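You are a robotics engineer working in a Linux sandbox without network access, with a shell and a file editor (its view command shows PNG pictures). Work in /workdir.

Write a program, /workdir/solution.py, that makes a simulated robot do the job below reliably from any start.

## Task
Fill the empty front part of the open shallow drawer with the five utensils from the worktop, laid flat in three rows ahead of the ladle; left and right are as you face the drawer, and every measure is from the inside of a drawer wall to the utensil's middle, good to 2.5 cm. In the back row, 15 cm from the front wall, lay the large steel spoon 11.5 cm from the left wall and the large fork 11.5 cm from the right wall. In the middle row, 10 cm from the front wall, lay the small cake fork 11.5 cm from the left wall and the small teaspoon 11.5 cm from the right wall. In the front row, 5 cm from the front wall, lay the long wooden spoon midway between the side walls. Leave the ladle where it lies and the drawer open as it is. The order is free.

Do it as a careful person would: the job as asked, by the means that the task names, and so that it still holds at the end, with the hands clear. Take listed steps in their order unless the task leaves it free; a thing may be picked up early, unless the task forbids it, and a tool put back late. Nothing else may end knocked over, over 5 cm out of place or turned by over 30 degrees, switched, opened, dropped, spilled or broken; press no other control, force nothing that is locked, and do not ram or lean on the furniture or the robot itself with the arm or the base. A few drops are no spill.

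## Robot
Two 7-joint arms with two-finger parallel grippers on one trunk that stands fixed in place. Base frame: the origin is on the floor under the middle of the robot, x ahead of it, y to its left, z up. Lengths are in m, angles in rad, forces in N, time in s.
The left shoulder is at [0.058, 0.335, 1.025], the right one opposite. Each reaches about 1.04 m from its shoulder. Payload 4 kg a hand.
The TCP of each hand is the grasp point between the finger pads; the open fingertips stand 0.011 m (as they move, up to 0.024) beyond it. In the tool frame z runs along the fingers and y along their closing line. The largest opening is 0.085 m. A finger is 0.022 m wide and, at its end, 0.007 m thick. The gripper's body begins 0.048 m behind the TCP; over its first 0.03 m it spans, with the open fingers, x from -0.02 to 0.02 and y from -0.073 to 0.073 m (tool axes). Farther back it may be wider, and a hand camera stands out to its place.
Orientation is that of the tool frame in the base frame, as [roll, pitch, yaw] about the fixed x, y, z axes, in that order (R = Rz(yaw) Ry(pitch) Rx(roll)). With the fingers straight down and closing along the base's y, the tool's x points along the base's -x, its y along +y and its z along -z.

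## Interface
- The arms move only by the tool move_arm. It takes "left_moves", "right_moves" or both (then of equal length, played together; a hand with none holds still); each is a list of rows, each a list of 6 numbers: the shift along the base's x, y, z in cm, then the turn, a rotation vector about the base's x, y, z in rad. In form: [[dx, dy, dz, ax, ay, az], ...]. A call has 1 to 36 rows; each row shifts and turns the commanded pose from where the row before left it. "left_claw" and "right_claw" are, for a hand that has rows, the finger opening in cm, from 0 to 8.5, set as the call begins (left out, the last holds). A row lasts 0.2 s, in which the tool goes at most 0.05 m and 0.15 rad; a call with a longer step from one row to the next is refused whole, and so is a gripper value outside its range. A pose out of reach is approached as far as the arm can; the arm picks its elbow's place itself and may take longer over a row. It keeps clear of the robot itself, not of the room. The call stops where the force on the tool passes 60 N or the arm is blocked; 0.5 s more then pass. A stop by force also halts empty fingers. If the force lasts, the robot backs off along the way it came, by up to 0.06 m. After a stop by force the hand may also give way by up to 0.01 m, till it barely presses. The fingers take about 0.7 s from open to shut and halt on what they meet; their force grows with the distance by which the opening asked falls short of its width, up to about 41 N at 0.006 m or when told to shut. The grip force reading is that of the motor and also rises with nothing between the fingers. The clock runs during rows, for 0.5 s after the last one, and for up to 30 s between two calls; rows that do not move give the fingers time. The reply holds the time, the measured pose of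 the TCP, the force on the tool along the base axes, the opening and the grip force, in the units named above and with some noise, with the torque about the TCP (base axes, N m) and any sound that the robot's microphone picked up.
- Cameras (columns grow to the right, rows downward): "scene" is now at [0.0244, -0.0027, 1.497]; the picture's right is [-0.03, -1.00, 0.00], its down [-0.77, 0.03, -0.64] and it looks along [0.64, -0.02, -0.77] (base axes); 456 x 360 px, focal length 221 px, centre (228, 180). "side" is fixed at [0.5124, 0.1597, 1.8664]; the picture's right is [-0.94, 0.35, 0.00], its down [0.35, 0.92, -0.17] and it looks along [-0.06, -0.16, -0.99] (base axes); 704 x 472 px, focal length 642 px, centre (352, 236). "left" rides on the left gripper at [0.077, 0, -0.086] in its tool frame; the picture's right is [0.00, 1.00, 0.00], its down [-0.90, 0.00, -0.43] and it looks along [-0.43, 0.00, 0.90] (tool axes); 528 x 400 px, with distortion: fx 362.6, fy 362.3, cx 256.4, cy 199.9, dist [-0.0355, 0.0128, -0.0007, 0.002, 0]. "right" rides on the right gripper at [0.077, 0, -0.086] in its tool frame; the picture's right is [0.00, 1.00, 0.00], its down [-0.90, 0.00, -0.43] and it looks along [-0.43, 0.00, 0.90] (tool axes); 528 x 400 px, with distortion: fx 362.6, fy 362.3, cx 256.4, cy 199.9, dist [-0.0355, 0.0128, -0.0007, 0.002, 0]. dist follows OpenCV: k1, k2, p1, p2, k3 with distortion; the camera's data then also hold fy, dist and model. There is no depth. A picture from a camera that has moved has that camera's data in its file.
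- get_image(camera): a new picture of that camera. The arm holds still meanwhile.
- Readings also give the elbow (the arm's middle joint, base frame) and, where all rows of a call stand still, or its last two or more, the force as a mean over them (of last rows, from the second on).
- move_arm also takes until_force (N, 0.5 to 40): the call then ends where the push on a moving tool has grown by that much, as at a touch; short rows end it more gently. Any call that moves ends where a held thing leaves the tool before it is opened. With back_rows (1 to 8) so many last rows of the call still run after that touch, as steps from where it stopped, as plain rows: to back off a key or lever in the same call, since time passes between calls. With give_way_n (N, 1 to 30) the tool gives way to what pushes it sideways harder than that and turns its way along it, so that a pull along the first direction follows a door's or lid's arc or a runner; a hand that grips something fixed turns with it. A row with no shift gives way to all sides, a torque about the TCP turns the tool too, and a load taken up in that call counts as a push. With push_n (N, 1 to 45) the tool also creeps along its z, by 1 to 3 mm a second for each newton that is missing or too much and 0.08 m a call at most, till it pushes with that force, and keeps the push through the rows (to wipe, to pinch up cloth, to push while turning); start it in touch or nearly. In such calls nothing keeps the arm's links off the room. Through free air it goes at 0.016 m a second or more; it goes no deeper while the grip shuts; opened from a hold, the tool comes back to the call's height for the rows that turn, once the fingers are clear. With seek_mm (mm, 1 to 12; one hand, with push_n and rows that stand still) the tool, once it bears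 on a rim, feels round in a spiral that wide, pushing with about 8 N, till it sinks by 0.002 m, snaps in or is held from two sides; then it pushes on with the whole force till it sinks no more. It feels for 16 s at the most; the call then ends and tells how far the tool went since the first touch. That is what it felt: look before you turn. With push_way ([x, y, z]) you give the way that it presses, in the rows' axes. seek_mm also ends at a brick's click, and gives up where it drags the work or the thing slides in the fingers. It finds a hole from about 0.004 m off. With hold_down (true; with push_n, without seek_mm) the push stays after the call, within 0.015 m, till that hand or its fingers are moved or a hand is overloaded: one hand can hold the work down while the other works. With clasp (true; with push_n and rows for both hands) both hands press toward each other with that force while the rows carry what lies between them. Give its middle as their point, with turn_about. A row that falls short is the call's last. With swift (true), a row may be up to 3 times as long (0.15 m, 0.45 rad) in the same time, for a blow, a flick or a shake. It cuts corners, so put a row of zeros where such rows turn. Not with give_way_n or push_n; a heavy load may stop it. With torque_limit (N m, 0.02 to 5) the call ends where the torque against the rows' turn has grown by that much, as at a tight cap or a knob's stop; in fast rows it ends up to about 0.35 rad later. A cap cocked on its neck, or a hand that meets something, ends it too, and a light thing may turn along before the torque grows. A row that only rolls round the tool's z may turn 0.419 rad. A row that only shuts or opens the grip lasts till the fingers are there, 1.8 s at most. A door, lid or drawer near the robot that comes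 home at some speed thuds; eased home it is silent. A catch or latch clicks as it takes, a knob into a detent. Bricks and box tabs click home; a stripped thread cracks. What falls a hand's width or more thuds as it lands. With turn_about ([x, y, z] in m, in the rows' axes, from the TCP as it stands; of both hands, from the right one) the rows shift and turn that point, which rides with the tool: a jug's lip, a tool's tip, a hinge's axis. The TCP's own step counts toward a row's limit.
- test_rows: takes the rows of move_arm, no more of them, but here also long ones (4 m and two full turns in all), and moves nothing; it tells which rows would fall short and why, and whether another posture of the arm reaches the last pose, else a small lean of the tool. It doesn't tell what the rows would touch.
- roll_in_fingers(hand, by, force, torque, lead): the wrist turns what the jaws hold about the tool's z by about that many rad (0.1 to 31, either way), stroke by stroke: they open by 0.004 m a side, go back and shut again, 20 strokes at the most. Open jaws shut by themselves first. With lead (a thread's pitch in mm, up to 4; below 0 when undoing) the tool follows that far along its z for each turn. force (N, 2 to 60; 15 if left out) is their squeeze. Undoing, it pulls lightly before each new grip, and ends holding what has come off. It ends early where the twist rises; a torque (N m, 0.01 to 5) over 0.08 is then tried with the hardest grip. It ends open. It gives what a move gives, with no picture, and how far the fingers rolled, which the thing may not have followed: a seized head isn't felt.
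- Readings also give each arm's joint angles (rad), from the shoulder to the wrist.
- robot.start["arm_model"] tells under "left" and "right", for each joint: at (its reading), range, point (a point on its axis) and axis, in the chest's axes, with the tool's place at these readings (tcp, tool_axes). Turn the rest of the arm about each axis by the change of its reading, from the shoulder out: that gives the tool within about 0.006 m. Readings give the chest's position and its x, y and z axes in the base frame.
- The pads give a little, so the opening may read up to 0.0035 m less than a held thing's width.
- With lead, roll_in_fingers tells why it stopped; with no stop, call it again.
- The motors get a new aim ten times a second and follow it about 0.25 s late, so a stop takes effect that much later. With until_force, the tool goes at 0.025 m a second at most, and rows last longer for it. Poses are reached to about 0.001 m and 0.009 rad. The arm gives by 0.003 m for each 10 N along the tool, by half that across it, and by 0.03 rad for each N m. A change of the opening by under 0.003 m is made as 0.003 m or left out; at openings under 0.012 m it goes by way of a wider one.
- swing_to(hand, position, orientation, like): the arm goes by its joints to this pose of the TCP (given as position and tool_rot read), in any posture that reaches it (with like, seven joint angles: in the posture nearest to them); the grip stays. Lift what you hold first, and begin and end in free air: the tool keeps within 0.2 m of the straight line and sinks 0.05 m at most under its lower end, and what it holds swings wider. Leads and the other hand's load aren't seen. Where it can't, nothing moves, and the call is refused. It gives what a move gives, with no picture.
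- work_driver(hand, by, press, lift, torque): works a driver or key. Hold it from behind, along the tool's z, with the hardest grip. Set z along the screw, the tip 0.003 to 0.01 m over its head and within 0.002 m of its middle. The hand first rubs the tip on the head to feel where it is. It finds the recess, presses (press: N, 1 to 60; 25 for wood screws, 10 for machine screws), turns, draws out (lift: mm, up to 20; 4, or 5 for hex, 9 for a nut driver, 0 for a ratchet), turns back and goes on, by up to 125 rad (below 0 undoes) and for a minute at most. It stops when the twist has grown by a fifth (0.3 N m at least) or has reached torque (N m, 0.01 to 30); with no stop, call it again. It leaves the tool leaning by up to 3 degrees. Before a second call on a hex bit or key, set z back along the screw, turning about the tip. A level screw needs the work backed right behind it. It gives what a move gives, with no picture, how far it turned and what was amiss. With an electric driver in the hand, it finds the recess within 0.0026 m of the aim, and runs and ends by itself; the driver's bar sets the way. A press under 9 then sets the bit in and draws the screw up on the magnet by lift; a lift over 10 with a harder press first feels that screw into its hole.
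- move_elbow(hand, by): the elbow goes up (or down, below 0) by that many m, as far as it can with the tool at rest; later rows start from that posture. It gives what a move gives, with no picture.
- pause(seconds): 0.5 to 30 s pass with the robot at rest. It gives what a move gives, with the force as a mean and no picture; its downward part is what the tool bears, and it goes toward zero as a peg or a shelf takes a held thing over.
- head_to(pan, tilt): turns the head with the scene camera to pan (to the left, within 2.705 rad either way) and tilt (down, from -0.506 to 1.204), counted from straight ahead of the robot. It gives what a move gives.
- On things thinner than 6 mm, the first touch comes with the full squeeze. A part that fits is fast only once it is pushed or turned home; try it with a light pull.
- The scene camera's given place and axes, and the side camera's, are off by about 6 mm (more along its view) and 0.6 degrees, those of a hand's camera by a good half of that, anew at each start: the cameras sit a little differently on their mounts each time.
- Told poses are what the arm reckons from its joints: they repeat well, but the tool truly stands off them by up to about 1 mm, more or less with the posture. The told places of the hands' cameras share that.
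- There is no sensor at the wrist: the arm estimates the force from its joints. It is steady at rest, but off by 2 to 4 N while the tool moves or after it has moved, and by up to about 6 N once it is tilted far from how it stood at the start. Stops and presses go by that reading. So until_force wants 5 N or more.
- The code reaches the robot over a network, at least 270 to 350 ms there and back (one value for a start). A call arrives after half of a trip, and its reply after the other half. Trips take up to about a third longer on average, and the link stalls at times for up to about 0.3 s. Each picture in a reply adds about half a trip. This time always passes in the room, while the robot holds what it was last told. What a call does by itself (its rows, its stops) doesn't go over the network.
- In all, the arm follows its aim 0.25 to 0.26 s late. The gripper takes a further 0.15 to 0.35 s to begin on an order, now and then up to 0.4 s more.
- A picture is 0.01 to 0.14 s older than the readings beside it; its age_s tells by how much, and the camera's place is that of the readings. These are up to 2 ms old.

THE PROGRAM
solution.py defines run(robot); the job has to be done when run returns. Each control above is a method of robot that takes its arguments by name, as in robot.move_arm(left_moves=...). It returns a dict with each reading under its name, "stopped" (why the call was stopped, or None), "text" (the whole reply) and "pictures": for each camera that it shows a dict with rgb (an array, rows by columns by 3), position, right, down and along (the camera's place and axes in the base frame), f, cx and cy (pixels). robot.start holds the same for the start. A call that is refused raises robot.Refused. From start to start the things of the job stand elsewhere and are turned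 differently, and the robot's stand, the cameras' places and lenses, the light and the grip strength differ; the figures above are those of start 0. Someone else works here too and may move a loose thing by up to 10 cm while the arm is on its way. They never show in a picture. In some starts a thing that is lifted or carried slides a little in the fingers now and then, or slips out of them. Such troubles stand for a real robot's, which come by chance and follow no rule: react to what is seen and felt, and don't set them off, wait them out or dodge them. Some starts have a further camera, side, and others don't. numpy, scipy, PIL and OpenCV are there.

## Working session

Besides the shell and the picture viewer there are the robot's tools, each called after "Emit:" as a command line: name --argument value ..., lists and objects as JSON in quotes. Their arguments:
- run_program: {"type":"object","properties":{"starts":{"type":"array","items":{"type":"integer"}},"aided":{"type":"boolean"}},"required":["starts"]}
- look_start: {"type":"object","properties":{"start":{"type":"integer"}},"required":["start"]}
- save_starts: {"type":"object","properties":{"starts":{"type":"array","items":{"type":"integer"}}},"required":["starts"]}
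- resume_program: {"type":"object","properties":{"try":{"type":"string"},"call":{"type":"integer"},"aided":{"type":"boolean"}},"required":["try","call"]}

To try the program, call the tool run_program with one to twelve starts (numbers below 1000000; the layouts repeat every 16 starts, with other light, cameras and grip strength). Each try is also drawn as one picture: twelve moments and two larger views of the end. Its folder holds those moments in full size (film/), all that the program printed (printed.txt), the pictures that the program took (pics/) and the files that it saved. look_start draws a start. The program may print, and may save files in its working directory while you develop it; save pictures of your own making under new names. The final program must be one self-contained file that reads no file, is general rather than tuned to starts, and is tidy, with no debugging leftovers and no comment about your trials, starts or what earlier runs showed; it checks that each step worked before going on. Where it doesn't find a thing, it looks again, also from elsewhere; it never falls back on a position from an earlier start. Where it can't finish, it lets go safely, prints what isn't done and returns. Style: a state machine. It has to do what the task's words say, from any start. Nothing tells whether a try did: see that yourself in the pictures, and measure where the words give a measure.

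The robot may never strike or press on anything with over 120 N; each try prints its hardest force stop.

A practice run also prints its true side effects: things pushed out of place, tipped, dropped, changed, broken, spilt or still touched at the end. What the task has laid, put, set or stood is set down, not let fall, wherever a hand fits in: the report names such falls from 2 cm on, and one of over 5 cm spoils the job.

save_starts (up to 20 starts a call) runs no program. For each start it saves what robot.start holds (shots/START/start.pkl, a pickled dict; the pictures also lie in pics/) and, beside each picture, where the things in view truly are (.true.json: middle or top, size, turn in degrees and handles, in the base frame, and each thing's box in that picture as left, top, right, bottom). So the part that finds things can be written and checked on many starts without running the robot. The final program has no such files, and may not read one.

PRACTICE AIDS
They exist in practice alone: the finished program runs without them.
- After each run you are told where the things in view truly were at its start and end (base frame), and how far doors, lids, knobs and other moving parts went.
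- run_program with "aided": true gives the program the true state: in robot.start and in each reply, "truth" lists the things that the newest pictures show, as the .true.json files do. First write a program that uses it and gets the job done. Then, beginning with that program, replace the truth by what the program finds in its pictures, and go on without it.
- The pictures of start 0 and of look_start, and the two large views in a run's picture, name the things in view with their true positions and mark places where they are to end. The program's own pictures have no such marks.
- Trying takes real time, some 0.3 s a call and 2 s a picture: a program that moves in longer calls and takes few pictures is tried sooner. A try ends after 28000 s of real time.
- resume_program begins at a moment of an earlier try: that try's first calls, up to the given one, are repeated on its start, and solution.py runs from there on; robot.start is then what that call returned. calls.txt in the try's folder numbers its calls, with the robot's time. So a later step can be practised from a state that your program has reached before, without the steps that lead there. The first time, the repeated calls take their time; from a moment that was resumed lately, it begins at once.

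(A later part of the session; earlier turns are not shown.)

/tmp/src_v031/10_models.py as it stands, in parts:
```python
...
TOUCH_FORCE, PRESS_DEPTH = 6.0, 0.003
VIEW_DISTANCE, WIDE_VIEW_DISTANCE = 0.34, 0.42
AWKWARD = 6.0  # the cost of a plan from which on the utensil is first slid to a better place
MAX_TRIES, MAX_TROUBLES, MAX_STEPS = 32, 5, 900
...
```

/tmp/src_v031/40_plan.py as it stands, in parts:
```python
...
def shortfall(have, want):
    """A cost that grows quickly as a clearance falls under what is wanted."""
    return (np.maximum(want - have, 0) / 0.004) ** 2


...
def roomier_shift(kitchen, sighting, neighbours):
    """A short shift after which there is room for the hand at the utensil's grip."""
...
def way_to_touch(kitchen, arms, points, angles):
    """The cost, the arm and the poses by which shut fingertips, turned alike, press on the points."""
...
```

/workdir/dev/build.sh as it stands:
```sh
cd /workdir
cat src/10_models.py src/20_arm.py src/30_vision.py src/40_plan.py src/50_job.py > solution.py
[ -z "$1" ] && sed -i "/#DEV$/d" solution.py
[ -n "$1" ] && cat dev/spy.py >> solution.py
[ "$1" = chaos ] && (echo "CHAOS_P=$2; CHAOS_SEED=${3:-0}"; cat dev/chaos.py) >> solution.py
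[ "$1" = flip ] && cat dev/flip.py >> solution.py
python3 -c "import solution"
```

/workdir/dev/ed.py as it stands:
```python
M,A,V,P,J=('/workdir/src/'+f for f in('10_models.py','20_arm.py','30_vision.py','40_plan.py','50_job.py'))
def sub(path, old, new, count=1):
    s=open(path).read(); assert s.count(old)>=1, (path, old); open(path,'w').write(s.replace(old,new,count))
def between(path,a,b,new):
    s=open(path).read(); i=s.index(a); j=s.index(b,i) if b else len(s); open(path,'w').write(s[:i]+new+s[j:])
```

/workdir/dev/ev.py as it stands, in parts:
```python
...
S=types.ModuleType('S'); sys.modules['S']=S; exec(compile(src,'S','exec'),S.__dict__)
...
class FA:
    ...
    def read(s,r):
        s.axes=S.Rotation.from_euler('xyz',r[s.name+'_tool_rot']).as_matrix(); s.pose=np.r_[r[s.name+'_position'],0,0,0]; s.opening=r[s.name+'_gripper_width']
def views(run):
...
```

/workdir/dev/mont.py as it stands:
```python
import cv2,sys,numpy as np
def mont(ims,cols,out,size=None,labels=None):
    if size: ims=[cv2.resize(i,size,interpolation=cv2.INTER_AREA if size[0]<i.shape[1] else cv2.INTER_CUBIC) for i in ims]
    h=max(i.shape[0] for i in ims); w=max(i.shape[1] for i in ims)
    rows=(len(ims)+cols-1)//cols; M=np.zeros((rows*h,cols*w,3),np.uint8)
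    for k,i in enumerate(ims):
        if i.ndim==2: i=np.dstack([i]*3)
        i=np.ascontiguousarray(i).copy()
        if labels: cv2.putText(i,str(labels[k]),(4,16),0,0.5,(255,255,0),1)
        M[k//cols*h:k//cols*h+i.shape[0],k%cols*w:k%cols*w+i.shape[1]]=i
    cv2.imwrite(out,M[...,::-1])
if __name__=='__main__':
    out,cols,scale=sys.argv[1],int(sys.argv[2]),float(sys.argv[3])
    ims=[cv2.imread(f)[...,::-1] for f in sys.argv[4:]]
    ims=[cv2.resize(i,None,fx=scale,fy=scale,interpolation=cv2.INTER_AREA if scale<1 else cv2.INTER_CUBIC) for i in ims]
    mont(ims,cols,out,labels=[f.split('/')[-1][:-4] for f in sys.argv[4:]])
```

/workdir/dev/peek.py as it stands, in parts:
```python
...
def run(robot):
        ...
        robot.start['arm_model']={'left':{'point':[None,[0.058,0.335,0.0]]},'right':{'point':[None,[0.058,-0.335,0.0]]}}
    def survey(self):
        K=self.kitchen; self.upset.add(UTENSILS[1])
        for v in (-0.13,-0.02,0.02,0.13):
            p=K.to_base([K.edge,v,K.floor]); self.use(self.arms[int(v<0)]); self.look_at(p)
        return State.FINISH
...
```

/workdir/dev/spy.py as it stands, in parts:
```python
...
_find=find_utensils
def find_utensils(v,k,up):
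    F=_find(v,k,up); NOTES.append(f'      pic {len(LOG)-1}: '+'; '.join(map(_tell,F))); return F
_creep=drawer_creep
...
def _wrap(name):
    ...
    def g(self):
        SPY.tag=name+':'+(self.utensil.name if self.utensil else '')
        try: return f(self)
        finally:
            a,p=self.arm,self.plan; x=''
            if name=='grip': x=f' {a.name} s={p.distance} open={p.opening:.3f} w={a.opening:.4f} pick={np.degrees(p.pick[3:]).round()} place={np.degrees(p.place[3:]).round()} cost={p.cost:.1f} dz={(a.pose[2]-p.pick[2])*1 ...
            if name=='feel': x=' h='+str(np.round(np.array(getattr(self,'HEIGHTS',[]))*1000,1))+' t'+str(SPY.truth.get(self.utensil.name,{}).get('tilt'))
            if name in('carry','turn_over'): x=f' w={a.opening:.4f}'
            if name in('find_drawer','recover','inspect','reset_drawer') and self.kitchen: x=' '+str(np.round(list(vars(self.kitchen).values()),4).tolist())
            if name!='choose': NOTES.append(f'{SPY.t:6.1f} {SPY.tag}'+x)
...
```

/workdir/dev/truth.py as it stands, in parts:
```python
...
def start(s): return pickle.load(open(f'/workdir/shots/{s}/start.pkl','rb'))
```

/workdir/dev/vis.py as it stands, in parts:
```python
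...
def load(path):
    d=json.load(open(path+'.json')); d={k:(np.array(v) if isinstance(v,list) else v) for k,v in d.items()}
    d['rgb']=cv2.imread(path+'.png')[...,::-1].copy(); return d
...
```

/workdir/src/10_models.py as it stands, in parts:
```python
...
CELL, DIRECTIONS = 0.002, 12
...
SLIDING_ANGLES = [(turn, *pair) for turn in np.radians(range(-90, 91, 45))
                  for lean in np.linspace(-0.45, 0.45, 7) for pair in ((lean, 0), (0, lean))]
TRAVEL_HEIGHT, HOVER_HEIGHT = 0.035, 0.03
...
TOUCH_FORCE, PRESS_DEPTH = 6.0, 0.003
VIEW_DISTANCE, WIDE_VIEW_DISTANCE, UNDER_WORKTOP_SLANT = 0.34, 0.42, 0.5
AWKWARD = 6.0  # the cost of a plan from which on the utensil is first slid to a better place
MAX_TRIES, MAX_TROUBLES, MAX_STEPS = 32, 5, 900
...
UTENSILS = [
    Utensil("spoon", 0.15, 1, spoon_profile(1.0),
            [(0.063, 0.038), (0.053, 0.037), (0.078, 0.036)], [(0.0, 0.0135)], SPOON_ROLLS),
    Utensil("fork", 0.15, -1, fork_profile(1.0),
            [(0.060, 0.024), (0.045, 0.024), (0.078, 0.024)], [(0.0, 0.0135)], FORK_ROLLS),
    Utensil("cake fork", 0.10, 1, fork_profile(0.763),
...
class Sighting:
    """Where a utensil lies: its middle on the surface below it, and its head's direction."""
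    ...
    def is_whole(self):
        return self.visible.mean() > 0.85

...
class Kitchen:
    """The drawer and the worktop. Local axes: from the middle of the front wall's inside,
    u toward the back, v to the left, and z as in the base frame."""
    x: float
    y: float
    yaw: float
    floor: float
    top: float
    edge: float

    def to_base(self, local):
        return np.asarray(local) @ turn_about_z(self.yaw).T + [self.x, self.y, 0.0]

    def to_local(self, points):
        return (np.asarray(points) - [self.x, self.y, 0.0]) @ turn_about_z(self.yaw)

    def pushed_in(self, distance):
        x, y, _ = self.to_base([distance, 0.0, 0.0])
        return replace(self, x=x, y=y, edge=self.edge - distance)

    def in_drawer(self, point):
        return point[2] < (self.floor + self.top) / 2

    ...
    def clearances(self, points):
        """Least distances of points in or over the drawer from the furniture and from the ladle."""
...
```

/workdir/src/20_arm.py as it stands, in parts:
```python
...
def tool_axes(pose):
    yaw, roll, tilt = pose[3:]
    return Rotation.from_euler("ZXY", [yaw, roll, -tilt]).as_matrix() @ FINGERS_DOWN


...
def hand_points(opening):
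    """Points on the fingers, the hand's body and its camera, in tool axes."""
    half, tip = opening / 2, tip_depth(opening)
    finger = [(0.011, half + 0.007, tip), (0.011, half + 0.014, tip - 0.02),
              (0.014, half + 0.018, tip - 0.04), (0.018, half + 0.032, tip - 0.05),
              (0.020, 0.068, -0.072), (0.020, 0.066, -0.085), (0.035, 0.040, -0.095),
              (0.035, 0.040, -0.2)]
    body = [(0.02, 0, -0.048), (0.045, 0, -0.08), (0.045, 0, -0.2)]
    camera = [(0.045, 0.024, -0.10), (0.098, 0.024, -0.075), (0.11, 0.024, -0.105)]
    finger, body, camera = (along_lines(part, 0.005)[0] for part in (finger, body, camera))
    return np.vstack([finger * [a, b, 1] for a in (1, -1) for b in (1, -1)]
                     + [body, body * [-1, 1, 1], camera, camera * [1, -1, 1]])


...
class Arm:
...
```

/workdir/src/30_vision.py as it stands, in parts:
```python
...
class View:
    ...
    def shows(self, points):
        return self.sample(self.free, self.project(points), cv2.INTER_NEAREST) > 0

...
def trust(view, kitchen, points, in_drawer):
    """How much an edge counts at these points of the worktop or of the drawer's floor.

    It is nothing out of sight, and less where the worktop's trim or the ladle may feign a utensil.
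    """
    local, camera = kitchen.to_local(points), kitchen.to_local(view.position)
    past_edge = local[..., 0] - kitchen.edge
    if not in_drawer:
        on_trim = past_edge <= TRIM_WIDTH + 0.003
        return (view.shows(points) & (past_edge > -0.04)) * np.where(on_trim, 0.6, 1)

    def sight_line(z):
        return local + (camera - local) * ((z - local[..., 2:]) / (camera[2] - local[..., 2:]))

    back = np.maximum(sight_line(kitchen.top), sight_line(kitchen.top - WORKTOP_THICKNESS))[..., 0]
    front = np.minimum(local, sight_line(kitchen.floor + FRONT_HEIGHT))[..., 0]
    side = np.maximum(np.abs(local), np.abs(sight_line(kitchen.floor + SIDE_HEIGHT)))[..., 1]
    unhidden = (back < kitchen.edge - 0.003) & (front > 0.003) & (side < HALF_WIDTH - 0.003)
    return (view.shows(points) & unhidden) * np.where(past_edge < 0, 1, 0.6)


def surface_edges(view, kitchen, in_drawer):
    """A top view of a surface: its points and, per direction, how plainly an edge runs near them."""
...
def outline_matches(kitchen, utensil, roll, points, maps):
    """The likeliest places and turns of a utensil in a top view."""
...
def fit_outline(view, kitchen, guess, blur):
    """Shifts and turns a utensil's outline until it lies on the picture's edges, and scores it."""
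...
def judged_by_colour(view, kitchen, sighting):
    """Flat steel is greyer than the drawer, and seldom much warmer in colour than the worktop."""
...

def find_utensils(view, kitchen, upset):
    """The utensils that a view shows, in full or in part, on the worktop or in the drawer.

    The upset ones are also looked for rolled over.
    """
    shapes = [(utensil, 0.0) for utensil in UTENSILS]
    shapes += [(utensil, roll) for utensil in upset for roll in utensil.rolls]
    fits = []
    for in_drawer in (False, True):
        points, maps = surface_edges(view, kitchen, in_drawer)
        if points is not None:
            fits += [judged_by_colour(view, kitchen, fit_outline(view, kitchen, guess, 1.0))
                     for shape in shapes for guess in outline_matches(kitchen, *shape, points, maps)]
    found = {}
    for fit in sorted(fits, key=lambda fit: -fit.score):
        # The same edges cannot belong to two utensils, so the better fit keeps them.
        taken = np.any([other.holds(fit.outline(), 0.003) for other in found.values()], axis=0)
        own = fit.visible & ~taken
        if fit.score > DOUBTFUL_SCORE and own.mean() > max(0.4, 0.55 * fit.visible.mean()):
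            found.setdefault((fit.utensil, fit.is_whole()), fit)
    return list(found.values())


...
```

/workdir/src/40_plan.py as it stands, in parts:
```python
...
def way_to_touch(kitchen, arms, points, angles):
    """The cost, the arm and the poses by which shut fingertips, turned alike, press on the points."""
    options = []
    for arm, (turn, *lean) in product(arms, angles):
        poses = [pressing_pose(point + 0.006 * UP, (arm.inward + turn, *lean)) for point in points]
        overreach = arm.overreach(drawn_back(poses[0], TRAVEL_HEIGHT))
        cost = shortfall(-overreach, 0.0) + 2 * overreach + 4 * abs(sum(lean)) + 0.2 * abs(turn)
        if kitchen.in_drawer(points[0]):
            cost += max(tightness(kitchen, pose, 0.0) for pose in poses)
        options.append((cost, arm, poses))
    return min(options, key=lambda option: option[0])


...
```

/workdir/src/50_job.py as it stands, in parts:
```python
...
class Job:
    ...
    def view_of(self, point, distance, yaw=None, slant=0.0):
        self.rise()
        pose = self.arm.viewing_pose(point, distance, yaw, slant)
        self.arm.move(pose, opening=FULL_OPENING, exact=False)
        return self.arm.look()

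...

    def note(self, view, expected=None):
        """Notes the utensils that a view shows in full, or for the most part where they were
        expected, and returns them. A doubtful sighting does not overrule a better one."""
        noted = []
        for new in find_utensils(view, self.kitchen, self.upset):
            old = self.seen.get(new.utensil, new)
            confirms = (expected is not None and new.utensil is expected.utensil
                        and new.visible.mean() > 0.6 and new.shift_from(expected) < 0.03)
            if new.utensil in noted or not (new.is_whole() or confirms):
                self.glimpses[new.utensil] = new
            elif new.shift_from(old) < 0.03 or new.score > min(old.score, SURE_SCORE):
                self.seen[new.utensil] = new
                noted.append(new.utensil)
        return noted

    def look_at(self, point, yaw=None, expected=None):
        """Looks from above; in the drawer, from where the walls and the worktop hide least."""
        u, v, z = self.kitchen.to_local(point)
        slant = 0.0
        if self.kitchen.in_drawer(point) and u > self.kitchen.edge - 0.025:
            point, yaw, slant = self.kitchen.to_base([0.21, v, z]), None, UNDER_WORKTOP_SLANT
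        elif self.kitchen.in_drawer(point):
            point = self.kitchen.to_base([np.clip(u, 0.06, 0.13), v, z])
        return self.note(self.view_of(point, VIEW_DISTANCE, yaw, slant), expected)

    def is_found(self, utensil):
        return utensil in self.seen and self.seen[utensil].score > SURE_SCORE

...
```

Emit:
run_program --starts '[1,4,9,13,2]' --aided true

```text
start 1: the program ran to its end; ended at 82 s after 27 calls; force stops 0; side effects: none; picture: runs/034_start1/film.png
truly, at the start (base frame, m): spoon middle [0.616, 0.179, 0.905], turned -90.0 degrees; pan unit drawer top [0.543, -0.049, 0.764], turned -90.0 degrees; fork middle [0.685, 0.15, 0.905], turned -90.0 degrees; cake fork middle [0.6, -0.17, 0.905], turned -90.0 degrees; teaspoon middle [0.7, -0.11, 0.905], turned -90.0 degrees; wooden spoon middle [0.756, -0.08, 0.908], turned -90.0 degrees; utensil drawer middle [0.5, -0.049, 0.784], slid to 0.26 (shut 0.0, open 0.384); dishwasher power button middle [0.544, -0.353, 0.818], slid to -0.0 (shut 0.0, open 0.004); ladle middle [0.543, -0.114, 0.801], turned -90.0 degrees; dishwasher dial middle [0.535, -0.452, 0.818], turned to 0.0 degrees (shut 0.0, open 120.0)
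truly, at the end (base frame, m): spoon middle [0.616, 0.179, 0.905], turned -90.0 degrees; pan unit drawer top [0.543, -0.049, 0.764], turned -90.0 degrees; fork middle [0.685, 0.15, 0.905], turned -90.0 degrees; cake fork middle [0.6, -0.17, 0.905], turned -90.0 degrees; teaspoon middle [0.7, -0.11, 0.905], turned -90.0 degrees; wooden spoon middle [0.756, -0.08, 0.908], turned -90.0 degrees; cooker oven dial middle [0.172, 0.532, 0.842], turned to -0.0 degrees (shut 0.0, open 260.0); dishwasher dial middle [0.535, -0.452, 0.818], turned to 0.0 degrees (shut 0.0, open 120.0)
truly, parts that move: utensil drawer slides from 0 (shut) to 384 (open) mm: 260 at the start, 260 to 260 on the way, 260 at the end; dishwasher power button slides from 0 (shut) to 4 (open) mm: -0 at the start, -0 to -0 on the way, -0 at the end; dishwasher dial turns from 0 (shut) to 120 (open) degrees: 0 at the start, 0 to 0 on the way, 0 at the end; cooker oven dial turns from 0 (shut) to 260 (open) degrees: -0 at the start, -0 to -0 on the way, -0 at the end; foil drawer slides from 0 (shut) to 384 (open) mm: 0 at the start, 0 to 0 on the way, 0 at the end
The fork may not lie face up.
Not laid in place: spoon, fork, cake fork, teaspoon, wooden spoon

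start 4: the program ran to its end; ended at 86 s after 28 calls; force stops 0; side effects: none; picture: runs/034_start4/film.png
truly, at the start (base frame, m): spoon middle [0.598, 0.138, 0.905], turned -90.0 degrees; pan unit drawer top [0.543, 0.001, 0.764], turned -90.0 degrees; fork middle [0.687, 0.205, 0.905], turned -90.0 degrees; cake fork middle [0.592, -0.069, 0.905], turned -90.0 degrees; teaspoon middle [0.694, -0.075, 0.905], turned -90.0 degrees; wooden spoon middle [0.749, 0.066, 0.908], turned -90.0 degrees; ladle middle [0.543, -0.092, 0.801], turned -90.0 degrees; dishwasher power button middle [0.544, -0.303, 0.818], slid to -0.0 (shut 0.0, open 0.004); utensil drawer middle [0.5, 0.001, 0.784], slid to 0.26 (shut 0.0, open 0.384); dishwasher dial middle [0.535, -0.402, 0.818], turned to 0.0 degrees (shut 0.0, open 120.0)
truly, at the end (base frame, m): spoon middle [0.598, 0.138, 0.905], turned -90.0 degrees; pan unit drawer top [0.543, 0.001, 0.764], turned -90.0 degrees; fork middle [0.687, 0.205, 0.905], turned -90.0 degrees; cake fork middle [0.592, -0.069, 0.905], turned -90.0 degrees; teaspoon middle [0.694, -0.075, 0.905], turned -90.0 degrees; wooden spoon middle [0.749, 0.066, 0.908], turned -90.0 degrees; cooker oven dial middle [0.172, 0.582, 0.842], turned to -0.0 degrees (shut 0.0, open 260.0); dishwasher dial middle [0.535, -0.402, 0.818], turned to 0.0 degrees (shut 0.0, open 120.0); coffee filter basket middle [0.379, 0.877, 1.12], turned -130.0 degrees; coffee jug middle [0.378, 0.87, 1.008], turned 60.0 degrees
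truly, parts that move: dishwasher power button slides from 0 (shut) to 4 (open) mm: -0 at the start, -0 to -0 on the way, -0 at the end; utensil drawer slides from 0 (shut) to 384 (open) mm: 260 at the start, 260 to 260 on the way, 260 at the end; dishwasher dial turns from 0 (shut) to 120 (open) degrees: 0 at the start, 0 to 0 on the way, 0 at the end; cooker oven dial turns from 0 (shut) to 260 (open) degrees: -0 at the start, -0 to -0 on the way, -0 at the end; foil drawer slides from 0 (shut) to 384 (open) mm: 0 at the start, 0 to 0 on the way, 0 at the end
The fork may not lie face up.
Not laid in place: spoon, fork, cake fork, teaspoon, wooden spoon

start 9: the program ran to its end; ended at 83 s after 28 calls; force stops 0; side effects: none; picture: runs/034_start9/film.png
truly, at the start (base frame, m): spoon middle [0.513, 0.224, 0.905], turned -90.0 degrees; pan unit drawer top [0.443, 0.001, 0.764], turned -90.0 degrees; fork middle [0.561, 0.261, 0.905], turned -90.0 degrees; cake fork middle [0.508, -0.095, 0.905], turned -90.0 degrees; teaspoon middle [0.581, -0.049, 0.905], turned -90.0 degrees; wooden spoon middle [0.648, -0.019, 0.908], turned -90.0 degrees; ladle middle [0.443, 0.06, 0.801], turned -90.0 degrees; utensil drawer middle [0.4, 0.001, 0.784], slid to 0.26 (shut 0.0, open 0.384); dishwasher dial middle [0.435, -0.402, 0.818], turned to 0.0 degrees (shut 0.0, open 120.0)
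truly, at the end (base frame, m): spoon middle [0.513, 0.224, 0.905], turned -90.0 degrees; pan unit drawer top [0.443, 0.001, 0.764], turned -90.0 degrees; fork middle [0.561, 0.261, 0.905], turned -90.0 degrees; cake fork middle [0.508, -0.095, 0.905], turned -90.0 degrees; teaspoon middle [0.581, -0.049, 0.905], turned -90.0 degrees; wooden spoon middle [0.648, -0.019, 0.908], turned -90.0 degrees; dishwasher dial middle [0.435, -0.402, 0.818], turned to 0.0 degrees (shut 0.0, open 120.0); cooker oven dial middle [0.072, 0.582, 0.842], turned to -0.0 degrees (shut 0.0, open 260.0); cooker front right knob middle [-0.043, 0.582, 0.842], turned to 180.0 degrees (shut 180.0, open 0.0)
truly, parts that move: utensil drawer slides from 0 (shut) to 384 (open) mm: 260 at the start, 260 to 260 on the way, 260 at the end; dishwasher dial turns from 0 (shut) to 120 (open) degrees: 0 at the start, 0 to 0 on the way, 0 at the end; cooker front right knob turns from 180 (shut) to 0 (open) degrees: 180 at the start, 180 to 180 on the way, 180 at the end; foil drawer slides from 0 (shut) to 384 (open) mm: 0 at the start, 0 to 0 on the way, 0 at the end; dishwasher power button slides from 0 (shut) to 4 (open) mm: -0 at the start, -0 to -0 on the way, -0 at the end; cooker oven dial turns from 0 (shut) to 260 (open) degrees: -0 at the start, -0 to -0 on the way, -0 at the end
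The fork may not lie face up.
Not laid in place: spoon, fork, cake fork, teaspoon, wooden spoon

start 13: the program ran to its end; ended at 83 s after 28 calls; force stops 0; side effects: none; picture: runs/034_start13/film.png
truly, at the start (base frame, m): spoon middle [0.567, 0.178, 0.905], turned -90.0 degrees; pan unit drawer top [0.493, 0.051, 0.764], turned -90.0 degrees; fork middle [0.649, 0.233, 0.905], turned -90.0 degrees; cake fork middle [0.578, -0.157, 0.905], turned -90.0 degrees; teaspoon middle [0.635, -0.106, 0.905], turned -90.0 degrees; wooden spoon middle [0.726, -0.034, 0.908], turned -90.0 degrees; dishwasher power button middle [0.494, -0.253, 0.818], slid to -0.0 (shut 0.0, open 0.004); utensil drawer middle [0.45, 0.051, 0.784], slid to 0.26 (shut 0.0, open 0.384); ladle middle [0.493, 0.111, 0.801], turned -90.0 degrees; dishwasher dial middle [0.485, -0.352, 0.818], turned to 0.0 degrees (shut 0.0, open 120.0)
truly, at the end (base frame, m): spoon middle [0.567, 0.178, 0.905], turned -90.0 degrees; pan unit drawer top [0.493, 0.051, 0.764], turned -90.0 degrees; fork middle [0.649, 0.233, 0.905], turned -90.0 degrees; cake fork middle [0.578, -0.157, 0.905], turned -90.0 degrees; teaspoon middle [0.635, -0.106, 0.905], turned -90.0 degrees; wooden spoon middle [0.726, -0.034, 0.908], turned -90.0 degrees; cooker oven dial middle [0.122, 0.632, 0.842], turned to -0.0 degrees (shut 0.0, open 260.0); dishwasher dial middle [0.485, -0.352, 0.818], turned to 0.0 degrees (shut 0.0, open 120.0)
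truly, parts that move: dishwasher power button slides from 0 (shut) to 4 (open) mm: -0 at the start, -0 to -0 on the way, -0 at the end; utensil drawer slides from 0 (shut) to 384 (open) mm: 260 at the start, 260 to 260 on the way, 260 at the end; dishwasher dial turns from 0 (shut) to 120 (open) degrees: 0 at the start, 0 to 0 on the way, 0 at the end; cooker oven dial turns from 0 (shut) to 260 (open) degrees: -0 at the start, -0 to -0 on the way, -0 at the end; foil drawer slides from 0 (shut) to 384 (open) mm: 0 at the start, 0 to 0 on the way, 0 at the end
The fork may not lie face up.
Not laid in place: spoon, fork, cake fork, teaspoon, wooden spoon

start 2: the program ran to its end; ended at 79 s after 27 calls; force stops 0; side effects: none; picture: runs/034_start2/film.png
truly, at the start (base frame, m): spoon middle [0.555, 0.256, 0.905], turned -90.0 degrees; pan unit drawer top [0.493, 0.001, 0.764], turned -90.0 degrees; fork middle [0.653, 0.213, 0.905], turned -90.0 degrees; cake fork middle [0.559, -0.037, 0.905], turned -90.0 degrees; teaspoon middle [0.648, -0.063, 0.905], turned -90.0 degrees; wooden spoon middle [0.716, 0.066, 0.908], turned -90.0 degrees; utensil drawer middle [0.45, 0.001, 0.784], slid to 0.26 (shut 0.0, open 0.384); dishwasher power button middle [0.494, -0.303, 0.818], slid to -0.0 (shut 0.0, open 0.004)
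truly, at the end (base frame, m): spoon middle [0.555, 0.256, 0.905], turned -90.0 degrees; pan unit drawer top [0.493, 0.001, 0.764], turned -90.0 degrees; fork middle [0.653, 0.213, 0.905], turned -90.0 degrees; cake fork middle [0.559, -0.037, 0.905], turned -90.0 degrees; teaspoon middle [0.648, -0.063, 0.905], turned -90.0 degrees; wooden spoon middle [0.716, 0.066, 0.908], turned -90.0 degrees; cooker oven dial middle [0.122, 0.582, 0.842], turned to -0.0 degrees (shut 0.0, open 260.0); dishwasher dial middle [0.485, -0.402, 0.818], turned to 0.0 degrees (shut 0.0, open 120.0)
truly, parts that move: utensil drawer slides from 0 (shut) to 384 (open) mm: 260 at the start, 260 to 260 on the way, 260 at the end; dishwasher power button slides from 0 (shut) to 4 (open) mm: -0 at the start, -0 to -0 on the way, -0 at the end; cooker oven dial turns from 0 (shut) to 260 (open) degrees: -0 at the start, -0 to -0 on the way, -0 at the end; cooker front right knob turns from 180 (shut) to 0 (open) degrees: 180 at the start, 180 to 180 on the way, 180 at the end; dishwasher dial turns from 0 (shut) to 120 (open) degrees: 0 at the start, 0 to 0 on the way, 0 at the end
The fork may not lie face up.
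Not laid in place: spoon, fork, cake fork, teaspoon, wooden spoon
```

```bash
cd /workdir && cat > dev/ghost.py <<'E'
import sys; sys.path.insert(0,'/workdir/dev')
from ev import *
from mont import mont
from dataclasses import replace
from multiprocessing import Pool
_t=S.trust
def trust(view,k,p,d):
    w=_t(view,k,p,d); return np.ceil(w) if d else w
S.trust=trust
def work(run):
    V=views(run); K=S.Kitchen(**V[-1][4]['kitchen']); out=[]; ims=[]
    for i,tag,cam,v,info in V:
        if cam=='scene' or i in(2,4): continue
        pts,maps=S.surface_edges(v,K,True)
        F=[S.judged_by_colour(v,K,S.fit_outline(v,K,g,1.0)) for u in S.UTENSILS for r in [0.0,*u.rolls] for g in S.outline_matches(K,u,r,pts,maps)]
        F=sorted([f for f in F if f.is_whole()],key=lambda f:-f.score)[:3]
        out.append(f'{run} {i} '+'; '.join(f"{f.utensil.name[:4]} r{f.roll:.1f} {f.score:.2f} {(K.to_local(f.middle)[:2]*1000).round().astype(int)}" for f in F if f.score>0.3))
        if i==6: ims.append(v.rgb)
    return out,ims
if __name__=='__main__':
    with Pool(2) as P: R=P.map(work,[f'034_start{k}' for k in(1,4,9,13,2)])
    for o,_ in R: print('\n'.join(o))
    mont([im for _,i in R for im in i][1:],2,'dev/a.png',size=(422,320))
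E
python3 dev/ghost.py
```

```text
034_start1 1 cake r3.1 0.45 [238  -8]; cake r0.0 0.45 [238  -9]; teas r3.1 0.34 [238  33]
034_start1 3 cake r2.5 0.54 [237 -79]; cake r-2.5 0.53 [237 -79]; fork r2.5 0.51 [236 -79]
034_start1 5 cake r-2.5 0.60 [237 -38]; cake r2.5 0.57 [235 -83]; fork r-2.5 0.56 [236 -57]
034_start1 6 fork r-2.5 0.53 [238 -27]; cake r-2.5 0.52 [237 -26]; cake r-2.5 0.51 [236 -75]
034_start1 7 fork r-2.5 0.60 [239 -61]; fork r-2.5 0.60 [239 -61]; cake r0.0 0.55 [245 -69]
034_start1 8 cake r0.0 0.33 [258  37]
034_start4 1 teas r0.0 0.37 [232 -16]; cake r2.5 0.32 [234  -3]; cake r0.0 0.32 [233 -22]
034_start4 3 cake r2.5 0.49 [233 -40]; cake r2.5 0.49 [233 -40]; cake r0.0 0.48 [235 -39]
034_start4 5 cake r3.1 0.43 [239 -32]; cake r2.5 0.41 [ 233 -108]; fork r0.0 0.41 [239 -87]
034_start4 6 fork r3.1 0.43 [238 -58]; fork r0.0 0.42 [241 -56]; spoo r3.1 0.39 [239 -56]
034_start4 7 fork r3.1 0.45 [239 -59]; fork r0.0 0.40 [235 -57]; cake r3.1 0.40 [239 -43]
034_start4 8 
034_start9 1 cake r-2.5 0.52 [237 117]; fork r0.0 0.51 [241  97]; cake r2.5 0.49 [235 119]
034_start9 3 teas r3.1 0.43 [239   6]; cake r-2.5 0.39 [234   4]; teas r0.0 0.37 [237   7]
034_start9 5 
034_start9 6 cake r3.1 0.50 [236  78]; cake r2.5 0.49 [234  42]; fork r-2.5 0.49 [235  62]
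034_start9 7 cake r-2.5 0.47 [236 101]; cake r3.1 0.47 [240 119]; fork r-2.5 0.46 [236  77]
034_start9 8 fork r-2.5 0.51 [237  95]; cake r2.5 0.47 [239  56]; cake r-2.5 0.47 [237 102]
034_start13 1 cake r2.5 0.42 [230  47]; cake r2.5 0.41 [234  93]; fork r2.5 0.40 [238  66]
034_start13 3 cake r-2.5 0.43 [231  10]; cake r0.0 0.35 [237  14]; cake r0.0 0.34 [237   5]
034_start13 5 
034_start13 6 cake r3.1 0.57 [238  69]; fork r2.5 0.51 [230  51]; teas r3.1 0.46 [238  88]
034_start13 7 cake r0.0 0.44 [242  94]; cake r0.0 0.43 [241  79]; cake r3.1 0.43 [239  86]
034_start13 8 fork r3.1 0.46 [237  66]; cake r0.0 0.46 [242  91]; cake r3.1 0.45 [238  78]
034_start2 1 
034_start2 3 
034_start2 5 cake r-2.5 0.32 [285 -47]
034_start2 6 cake r-2.5 0.31 [286 -13]
034_start2 7 
034_start2 8 
```

View /workdir/dev/a.png

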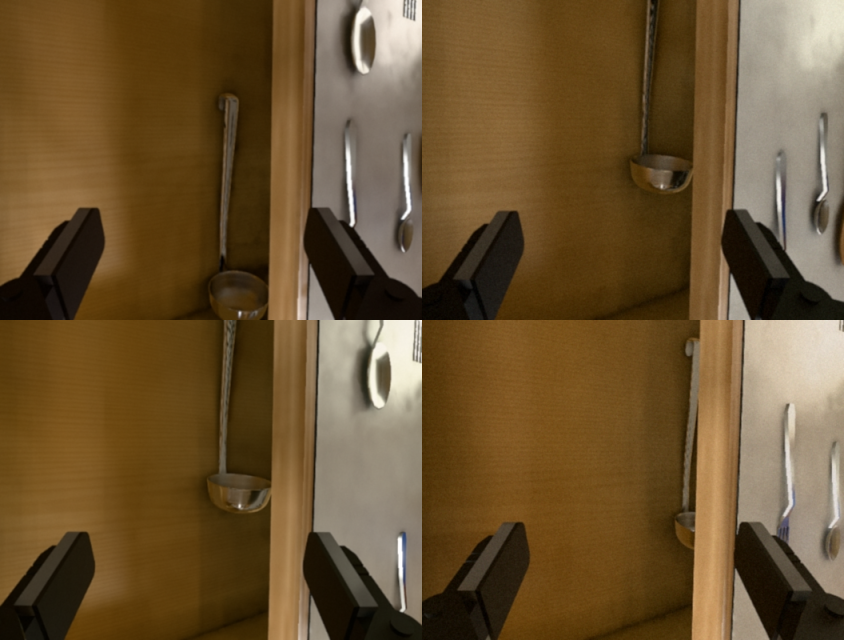

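```bash
cd /workdir && cat > dev/ladle.py <<'E'
import sys; sys.path.insert(0,'/workdir/dev')
from ev import *
from multiprocessing import Pool
def work(run):
    V=views(run); K=S.Kitchen(**V[-1][4]['kitchen']); out=[]
    for i,tag,cam,v,info in V[6:8] if '034' in run else V[8:9]:
        pts,maps=S.surface_edges(v,K,True); u=K.to_local(pts[0])[:,0]
        p=cv2.blur(maps[S.DIRECTIONS//2].astype(np.float32)/255,(1,50),borderType=cv2.BORDER_CONSTANT).max(axis=0)
        out.append(f'{run[4:]} {i} '+' '.join(f'{100*p[(u>=a)&(u<a+.008)].max(initial=0):2.0f}' for a in np.arange(.18,.3,.008)))
    return out
if __name__=='__main__':
    print('u        ',' '.join(f'{a*100:2.0f}' for a in np.arange(.18,.3,.008)))
    with Pool(2) as P: R=P.map(work,[f'034_start{k}' for k in(1,4,9,13,2)]+['033_start406'])
    for o in R: print('\n'.join(o))
E
python3 dev/ladle.py
```

```text
u         18 19 20 20 21 22 23 24 24 25 26 27 28 28 29
start1 6 31 30 32 30 32 41 80 77 70 63 46 24 24 25  0
start1 7 24 19 26 25 27 29 71 78 70 63 61 32 22 31 25
start4 6 12 13 35 33 29 43 86 69 52 57 30 24 17 21  0
start4 7 18 17 32 27 21 58 76 61 46 48 28 23 21 30  0
start9 6 25 22 23 26 24 73 85 77 65 48 32 28 28 27  0
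start9 7  9  7 27 14 27 72 79 79 61 68 48 22 19 14  0
start13 6  8  8 34 42 22 62 89 77 61 43 27 16 20 13  0
start13 7 27 23 39 21 30 54 86 76 61 58 28 21 27 27  0
start2 6 23 17 17 22 22 27 23 23 24 23 22 28 38 71  0
start2 7 12 15 19 12 15 25 26 17 15 18 29 27 33 67  0
start406 8  9  7  7  7 16  9 16 55 62 61 67 47 21  9  0
```

```bash
cd /workdir && python3 - <<'E'
import sys; sys.path.insert(0,'dev')
from ed import *
sub(M,"    edge: float\n\n    def to_base","    edge: float\n    ladle: float = 0.22  # u from which on the ladle may show\n\n    def to_base")
sub(V,"    return (view.shows(points) & unhidden) * np.where(past_edge < 0, 1, 0.6)","    return (view.shows(points) & unhidden) * np.where(local[..., 0] < kitchen.ladle, 1, 0.6)")
sub(V,'''    past_edge = local[..., 0] - kitchen.edge
    if not in_drawer:
        on_trim''','''    if not in_drawer:
        past_edge = local[..., 0] - kitchen.edge
        on_trim''')
sub(V,'''def find_utensils(view, kitchen, upset):
    """The utensils that a view shows, in full or in part, on the worktop or in the drawer.
''','''def with_ladle(view, kitchen):
    """The kitchen with the ladle's place: its handle is the plainest long edge under the worktop."""
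    points, maps = surface_edges(view, kitchen, True)
    if points is None:
        return kitchen
    us = kitchen.to_local(points[0])[:, 0]
    strengths = cv2.blur(maps[DIRECTIONS // 2], (1, 50)).max(axis=0) * (us > kitchen.ladle)
    return replace(kitchen, ladle=max(us[np.argmax(strengths)] - 0.012, kitchen.ladle))


def find_utensils(view, kitchen, upset, drawer_only):
    """The utensils that a view shows, in full or in part, on the worktop or in the drawer.
''')
sub(V,"    for in_drawer in (False, True):\n        points, maps","    for in_drawer in [True] if drawer_only else [False, True]:\n        points, maps")
sub(J,"    def note(self, view, expected=None):","    def note(self, view, expected=None, drawer_only=False):")
sub(J,"find_utensils(view, self.kitchen, self.upset)","find_utensils(view, self.kitchen, self.upset, drawer_only)")
between(J,"    def look_at(","    def is_found(",'''    def look_at(self, point, yaw=None, expected=None):
        """Looks from above; in the drawer, from where the walls and the worktop hide least."""
        u, v, z = self.kitchen.to_local(point)
        if self.kitchen.in_drawer(point):
            if u > self.kitchen.edge - 0.025:
                return self.note(self.view_under_worktop(v), expected, drawer_only=True)
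            point = self.kitchen.to_base([np.clip(u, 0.06, 0.13), v, z])
        return self.note(self.view_of(point, VIEW_DISTANCE, yaw), expected)

''')
sub(J,"    def note(self, view,",'''    def view_under_worktop(self, v):
        point = self.kitchen.to_base([self.kitchen.edge - 0.01, v, self.kitchen.floor])
        return self.view_of(point, VIEW_DISTANCE, slant=0.5)

    def note(self, view,''')
sub(M,"VIEW_DISTANCE, WIDE_VIEW_DISTANCE, UNDER_WORKTOP_SLANT = 0.34, 0.42, 0.5\n","VIEW_DISTANCE, WIDE_VIEW_DISTANCE = 0.34, 0.42\n")
sub(J,"    def survey(self):\n","    def survey(self):\n        self.kitchen = with_ladle(self.view_under_worktop(0.0), self.kitchen)\n")
sub(M,"for lean in np.linspace(-0.45, 0.45, 7)","for lean in np.linspace(-0.8, 0.8, 13)")
sub(A,"    body = [(0.02, 0, -0.048), (0.045, 0, -0.08), (0.045, 0, -0.2)]","    body = [(0.02, 0, -0.048), (0.02, 0, -0.076), (0.04, 0, -0.08), (0.045, 0, -0.2)]")
sub(P,'''        if kitchen.in_drawer(points[0]):
            cost += max(tightness''','''        body = hand_points(0.0)[hand_points(0.0)[:, 2] < -0.04] @ tool_axes(poses[0]).T + poses[0][:3]
        cost += shortfall(body[:, 2].min() - points[0][2], 0.02)
        if kitchen.in_drawer(points[0]):
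            cost += max(tightness''')
s=open('dev/spy.py').read().replace("def find_utensils(v,k,up):\n    F=_find(v,k,up)","def find_utensils(v,k,up,d):\n    F=_find(v,k,up,d)").replace("'find_drawer','recover'","'find_drawer','survey','recover'"); open('dev/spy.py','w').write(s)
E
cat > dev/farslide.py <<'E'
import sys,time; sys.path.insert(0,'/workdir/dev')
from ev import *
class R: start={'chest position':[0,0,1.025],'arm_model':{'left':{'point':[None,[0.058,0.335,0.0]]},'right':{'point':[None,[0.058,-0.335,0.0]]}},**{n+k:v for n in('left','right') for k,v in(('_tool_rot',[3.14,0,0]),('_position',[0,0,0]),('_gripper_width',.08),('_joint angles',[0]*7))}}
arms=[S.Arm(R,n) for n in('left','right')]
for x in(0.208,0.308):
  K=S.Kitchen(x,0,0,0.764,0.9,0.222)
  for u in(0.17,0.19,0.21,0.23,0.24,0.25,0.26):
    s=S.Sighting(S.UTENSILS[1],K.to_base([u,-0.11,K.floor]),-np.pi/2); t=time.time()
    sh=S.roomier_shift(K,s,np.empty((0,3))); c,a,p=S.way_to_touch(K,arms,[s.middle,s.middle+sh],S.SLIDING_ANGLES)
    pts=S.hand_points(0.0)@S.tool_axes(p[0]).T+p[0][:3]
    print(x,u,sh,round(c,1),a.name,np.degrees(p[0][3:]).round(),np.round(K.clearances(pts),3),(pts[S.hand_points(0.0)[:,2]<-.04,2].min()-K.floor).round(3),round(time.time()-t,1))
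E
python3 dev/farslide.py
```

```text
0.208 0.17 [-0.03  0.03  0.  ] 0.2 right [180.   0.  -8.] [0.016 0.013] 0.072 0.3
0.208 0.19 [-0.06  0.03  0.  ] 4.2 right [ 90. -31.   0.] [0.016 0.003] 0.044 0.3
0.208 0.21 [-0.06  0.03  0.  ] 8.2 right [ 90. -38.   0.] [ 0.012 -0.014] 0.035 0.3
0.208 0.23 [-0.06  0.03  0.  ] 9.3 right [ 0.  0. 46.] [ 0.012 -0.032] 0.047 0.3
0.208 0.24 [-0.06  0.03  0.  ] 11.6 right [ 0.  0. 46.] [ 0.008 -0.027] 0.047 0.3
0.208 0.25 [-0.06  0.03  0.  ] 15.5 right [ 0.  0. 46.] [ 0.004 -0.023] 0.047 0.3
0.208 0.26 [-0.06  0.03  0.  ] 21.1 right [ 0.  0. 46.] [ 0.001 -0.029] 0.047 0.3
0.308 0.17 [-0.03  0.03  0.  ] 0.3 right [180.   0.  -8.] [0.016 0.013] 0.072 0.3
0.308 0.19 [-0.06  0.03  0.  ] 4.3 right [ 90. -31.   0.] [0.016 0.003] 0.044 0.3
0.308 0.21 [-0.06  0.03  0.  ] 8.3 right [ 90. -38.   0.] [ 0.012 -0.014] 0.035 0.3
0.308 0.23 [-0.06  0.03  0.  ] 9.4 right [ 0.  0. 46.] [ 0.012 -0.032] 0.047 0.3
0.308 0.24 [-0.06  0.03  0.  ] 11.7 right [ 0.  0. 46.] [ 0.008 -0.027] 0.047 0.3
0.308 0.25 [-0.06  0.03  0.  ] 15.7 right [ 0.  0. 46.] [ 0.004 -0.023] 0.047 0.3
0.308 0.26 [-0.06  0.03  0.  ] 21.2 right [ 0.  0. 46.] [ 0.001 -0.029] 0.047 0.3
```

```bash
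cd /workdir && cat > dev/far.py <<'E'

_run=run
def run(robot):
    if 'arm_model' not in robot.start:
        robot.start['arm_model']={'left':{'point':[None,[0.058,0.335,0.0]]},'right':{'point':[None,[0.058,-0.335,0.0]]}}
    globals()['with_ladle']=lambda v,k: replace(k,ladle=0.275)
    _run(robot)
E
sh dev/build.sh spy && cat dev/far.py >> solution.py
```

```text
(no output)
```

Emit:
resume_program --try "031_start406" --call 68 --aided true

```text
start 406: the program ran to its end; ended at 1596 s after 608 calls; force stops 0; side effects: none; picture: runs/035_start406/film.png
truly, at the start (base frame, m): spoon middle [0.498, 0.2, 0.905], turned -90.0 degrees; pan unit drawer top [0.443, -0.048, 0.764], turned -90.0 degrees; fork middle [0.56, 0.134, 0.905], turned -90.0 degrees; cake fork middle [0.48, -0.122, 0.905], turned -90.0 degrees; teaspoon middle [0.579, -0.113, 0.905], turned -90.0 degrees; wooden spoon middle [0.63, 0.002, 0.908], turned -90.0 degrees; dishwasher power button middle [0.444, -0.353, 0.818], slid to -0.0 (shut 0.0, open 0.004); utensil drawer middle [0.4, -0.048, 0.784], slid to 0.26 (shut 0.0, open 0.384); dishwasher dial middle [0.435, -0.452, 0.818], turned to 0.0 degrees (shut 0.0, open 120.0)
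truly, at the end (base frame, m): spoon middle [0.359, 0.064, 0.769], turned -92.0 degrees; pan unit drawer top [0.444, -0.048, 0.764], turned -90.0 degrees; fork middle [0.463, -0.158, 0.769], turned -85.0 degrees; cake fork middle [0.307, 0.061, 0.769], turned -91.0 degrees; teaspoon middle [0.31, -0.161, 0.769], turned -90.0 degrees; wooden spoon middle [0.259, -0.049, 0.772], turned -89.0 degrees; dishwasher dial middle [0.435, -0.452, 0.818], turned to 0.0 degrees (shut 0.0, open 120.0); cooker front right knob middle [-0.043, 0.532, 0.842], turned to 180.0 degrees (shut 180.0, open 0.0)
truly, parts that move: dishwasher power button slides from 0 (shut) to 4 (open) mm: -0 at the start, -0 to -0 on the way, -0 at the end; utensil drawer slides from 0 (shut) to 384 (open) mm: 260 at the start, 258.7 to 260 on the way, 258.7 at the end; dishwasher dial turns from 0 (shut) to 120 (open) degrees: 0 at the start, 0 to 0 on the way, 0 at the end; cooker oven dial turns from 0 (shut) to 260 (open) degrees: -0 at the start, -0 to -0 on the way, -0 at the end; cooker front right knob turns from 180 (shut) to 0 (open) degrees: 180 at the start, 180 to 180 on the way, 180 at the end; foil drawer slides from 0 (shut) to 384 (open) mm: 0 at the start, 0 to 0 on the way, 0 at the end; kettle lid turns from 0 (shut) to 82 (open) degrees: -0 at the start, -0 to -0 on the way, -0 at the end
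SLIDE: the pose is out of reach
SLIDE: the pose is out of reach
SLIDE: the pose is out of reach
SLIDE: the pose is out of reach
SLIDE: the pose is out of reach
SLIDE: the pose is out of reach
SLIDE: the pose is out of reach
SLIDE: the pose is out of reach
SLIDE: the pose is out of reach
SLIDE: the pose is out of reach
SLIDE: the pose is out of reach
SLIDE: the pose is out of reach
SLIDE: the pose is out of reach
SLIDE: the pose is out of reach
SLIDE: the pose is out of reach
SLIDE: the pose is out of reach
SLIDE: the pose is out of reach
SLIDE: the pose is out of reach
SLIDE: the pose is out of reach
SLIDE: the pose is out of reach
SLIDE: the pose is out of reach
SLIDE: the pose is out of reach
SLIDE: the pose is out of reach
SLIDE: the pose is out of reach
SLIDE: the pose is out of reach
SLIDE: the pose is out of reach
SLIDE: the pose is out of reach
SLIDE: the pose is out of reach
SLIDE: the pose is out of reach
SLIDE: the pose is out of reach
SET_DOWN: the utensil slipped out of the fingers
RECOVER: stopped in row 3 (right hand): the held thing left the tool; the commanded pose is now the measured one
The fork may not lie face up.
Not laid in place: fork
```

```bash
cd /workdir; sed -n 5,32p runs/035_start406/notes.txt | cut -c1-170; python3 - <<'E'
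import pickle,numpy as np
T=pickle.load(open('runs/035_start406/trace.pkl','rb')); n=0
for tag,k,r in T:
    if tag.startswith('slide'):
        h='left' if 'left_moves' in k else 'right'; print(r['time'],h,r[h+'_position'],r[h+'_tool_rot'],r[h+'_joint angles'],r[h+'_elbow'],r[h+'_contact_force']); n+=1
        if n>2: break
s=pickle.load(open('shots/6/start.pkl','rb')); print(s['arm_model']['right']['range'])
E
```

```text
 188.4 find_drawer: [0.2087, -0.0492, 0.0056, 0.7656, 0.9016, 0.2211, 0.22]
      pic 6: ~spoo(153,111,-92) 0.89 e3; cake(271,-74,-90) 0.58 e1; ~wood(422,50,-90) 0.55 e1; teas(370,-66,-88) 0.40 e2
      pic 7: ~spoo(154,111,-92) 0.87 e4; ~wood(423,49,-90) 0.77 e2; teas(371,-67,-89) 0.50 e2; cake(273,-73,-90) 0.47 e3
      pic 8: wood(423,49,-90) 0.74 e2; teas(371,-66,-89) 0.51 e2; ~cake(149,104,-96) 0.42 e221
      pic 9: ~spoo(154,112,-92) 0.85 e4; wood(423,48,-90) 0.73 e2; teas(371,-66,-90) 0.60 e2
      pic 10: ~spoo(151,113,-92) 0.87 e1
      pic 11: 
 231.6 survey: [0.2087, -0.0492, 0.0056, 0.7656, 0.9016, 0.2211, 0.275]
      pic 12: 
      pic 13: 
      pic 14: ~cake(272,-75,-89) 0.56 e1; ~teas(370,-65,-89) 0.50 e1
      pic 15: ~cake(273,-75,-92) 0.45 e4; ~teas(371,-67,-90) 0.36 e2
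      pic 16: fork(254,-110,-85) 0.71 e1
 249.2 search:fork
      pic 17: fork(253,-110,-85) 0.72 e1
 252.7 approach:fork
 262.5 slide:fork
      creep 1.3 total 0.0
      pic 18: ~spoo(151,111,-92) 0.90 e2; cake(269,-64,-90) 0.40 e11
 269.1 recover:fork [0.21, -0.0492, 0.0056, 0.7656, 0.9016, 0.2198, 0.275]
      pic 19: spoo(150,112,-92) 0.89 e1
      pic 20: 
      pic 21: ~spoo(150,112,-91) 0.89 e2; fork(253,-111,-85) 0.51 e1
 278.9 search:fork
      pic 22: fork(252,-109,-85) 0.65 e1
 284.3 approach:fork
 295.4 slide:fork
      creep -0.3 total 1.3
262.5 right [0.2807, -0.0772, 0.9569] [-3.138, -0.79, 0.002] [-0.733, -1.319, -1.035, 2.351, -1.068, 0.96, 0.08] [-0.2491, -0.0623, 1.1239] [2.6, -2.4, 2.9]
294.0 right [0.2739, -0.0782, 0.963] [3.136, -0.8, 0.003] [-0.73, -1.363, -0.983, 2.339, -1.047, 1.021, 0.072] [-0.253, -0.061, 1.1071] [1.3, -0.7, 1.8]
295.4 right [0.281, -0.0785, 0.9568] [3.136, -0.798, 0.001] [-0.695, -1.257, -1.098, 2.349, -1.018, 0.864, 0.005] [-0.2541, -0.0791, 1.1501] [1.8, -2.9, 2.3]
[[-3.05433, 3.05433], [-2.19911, 2.19911], [-3.05433, 3.05433], [0.03491, 2.53073], [-3.05433, 3.05433], [-2.04204, 2.04204], [-3.05433, 3.05433]]
```

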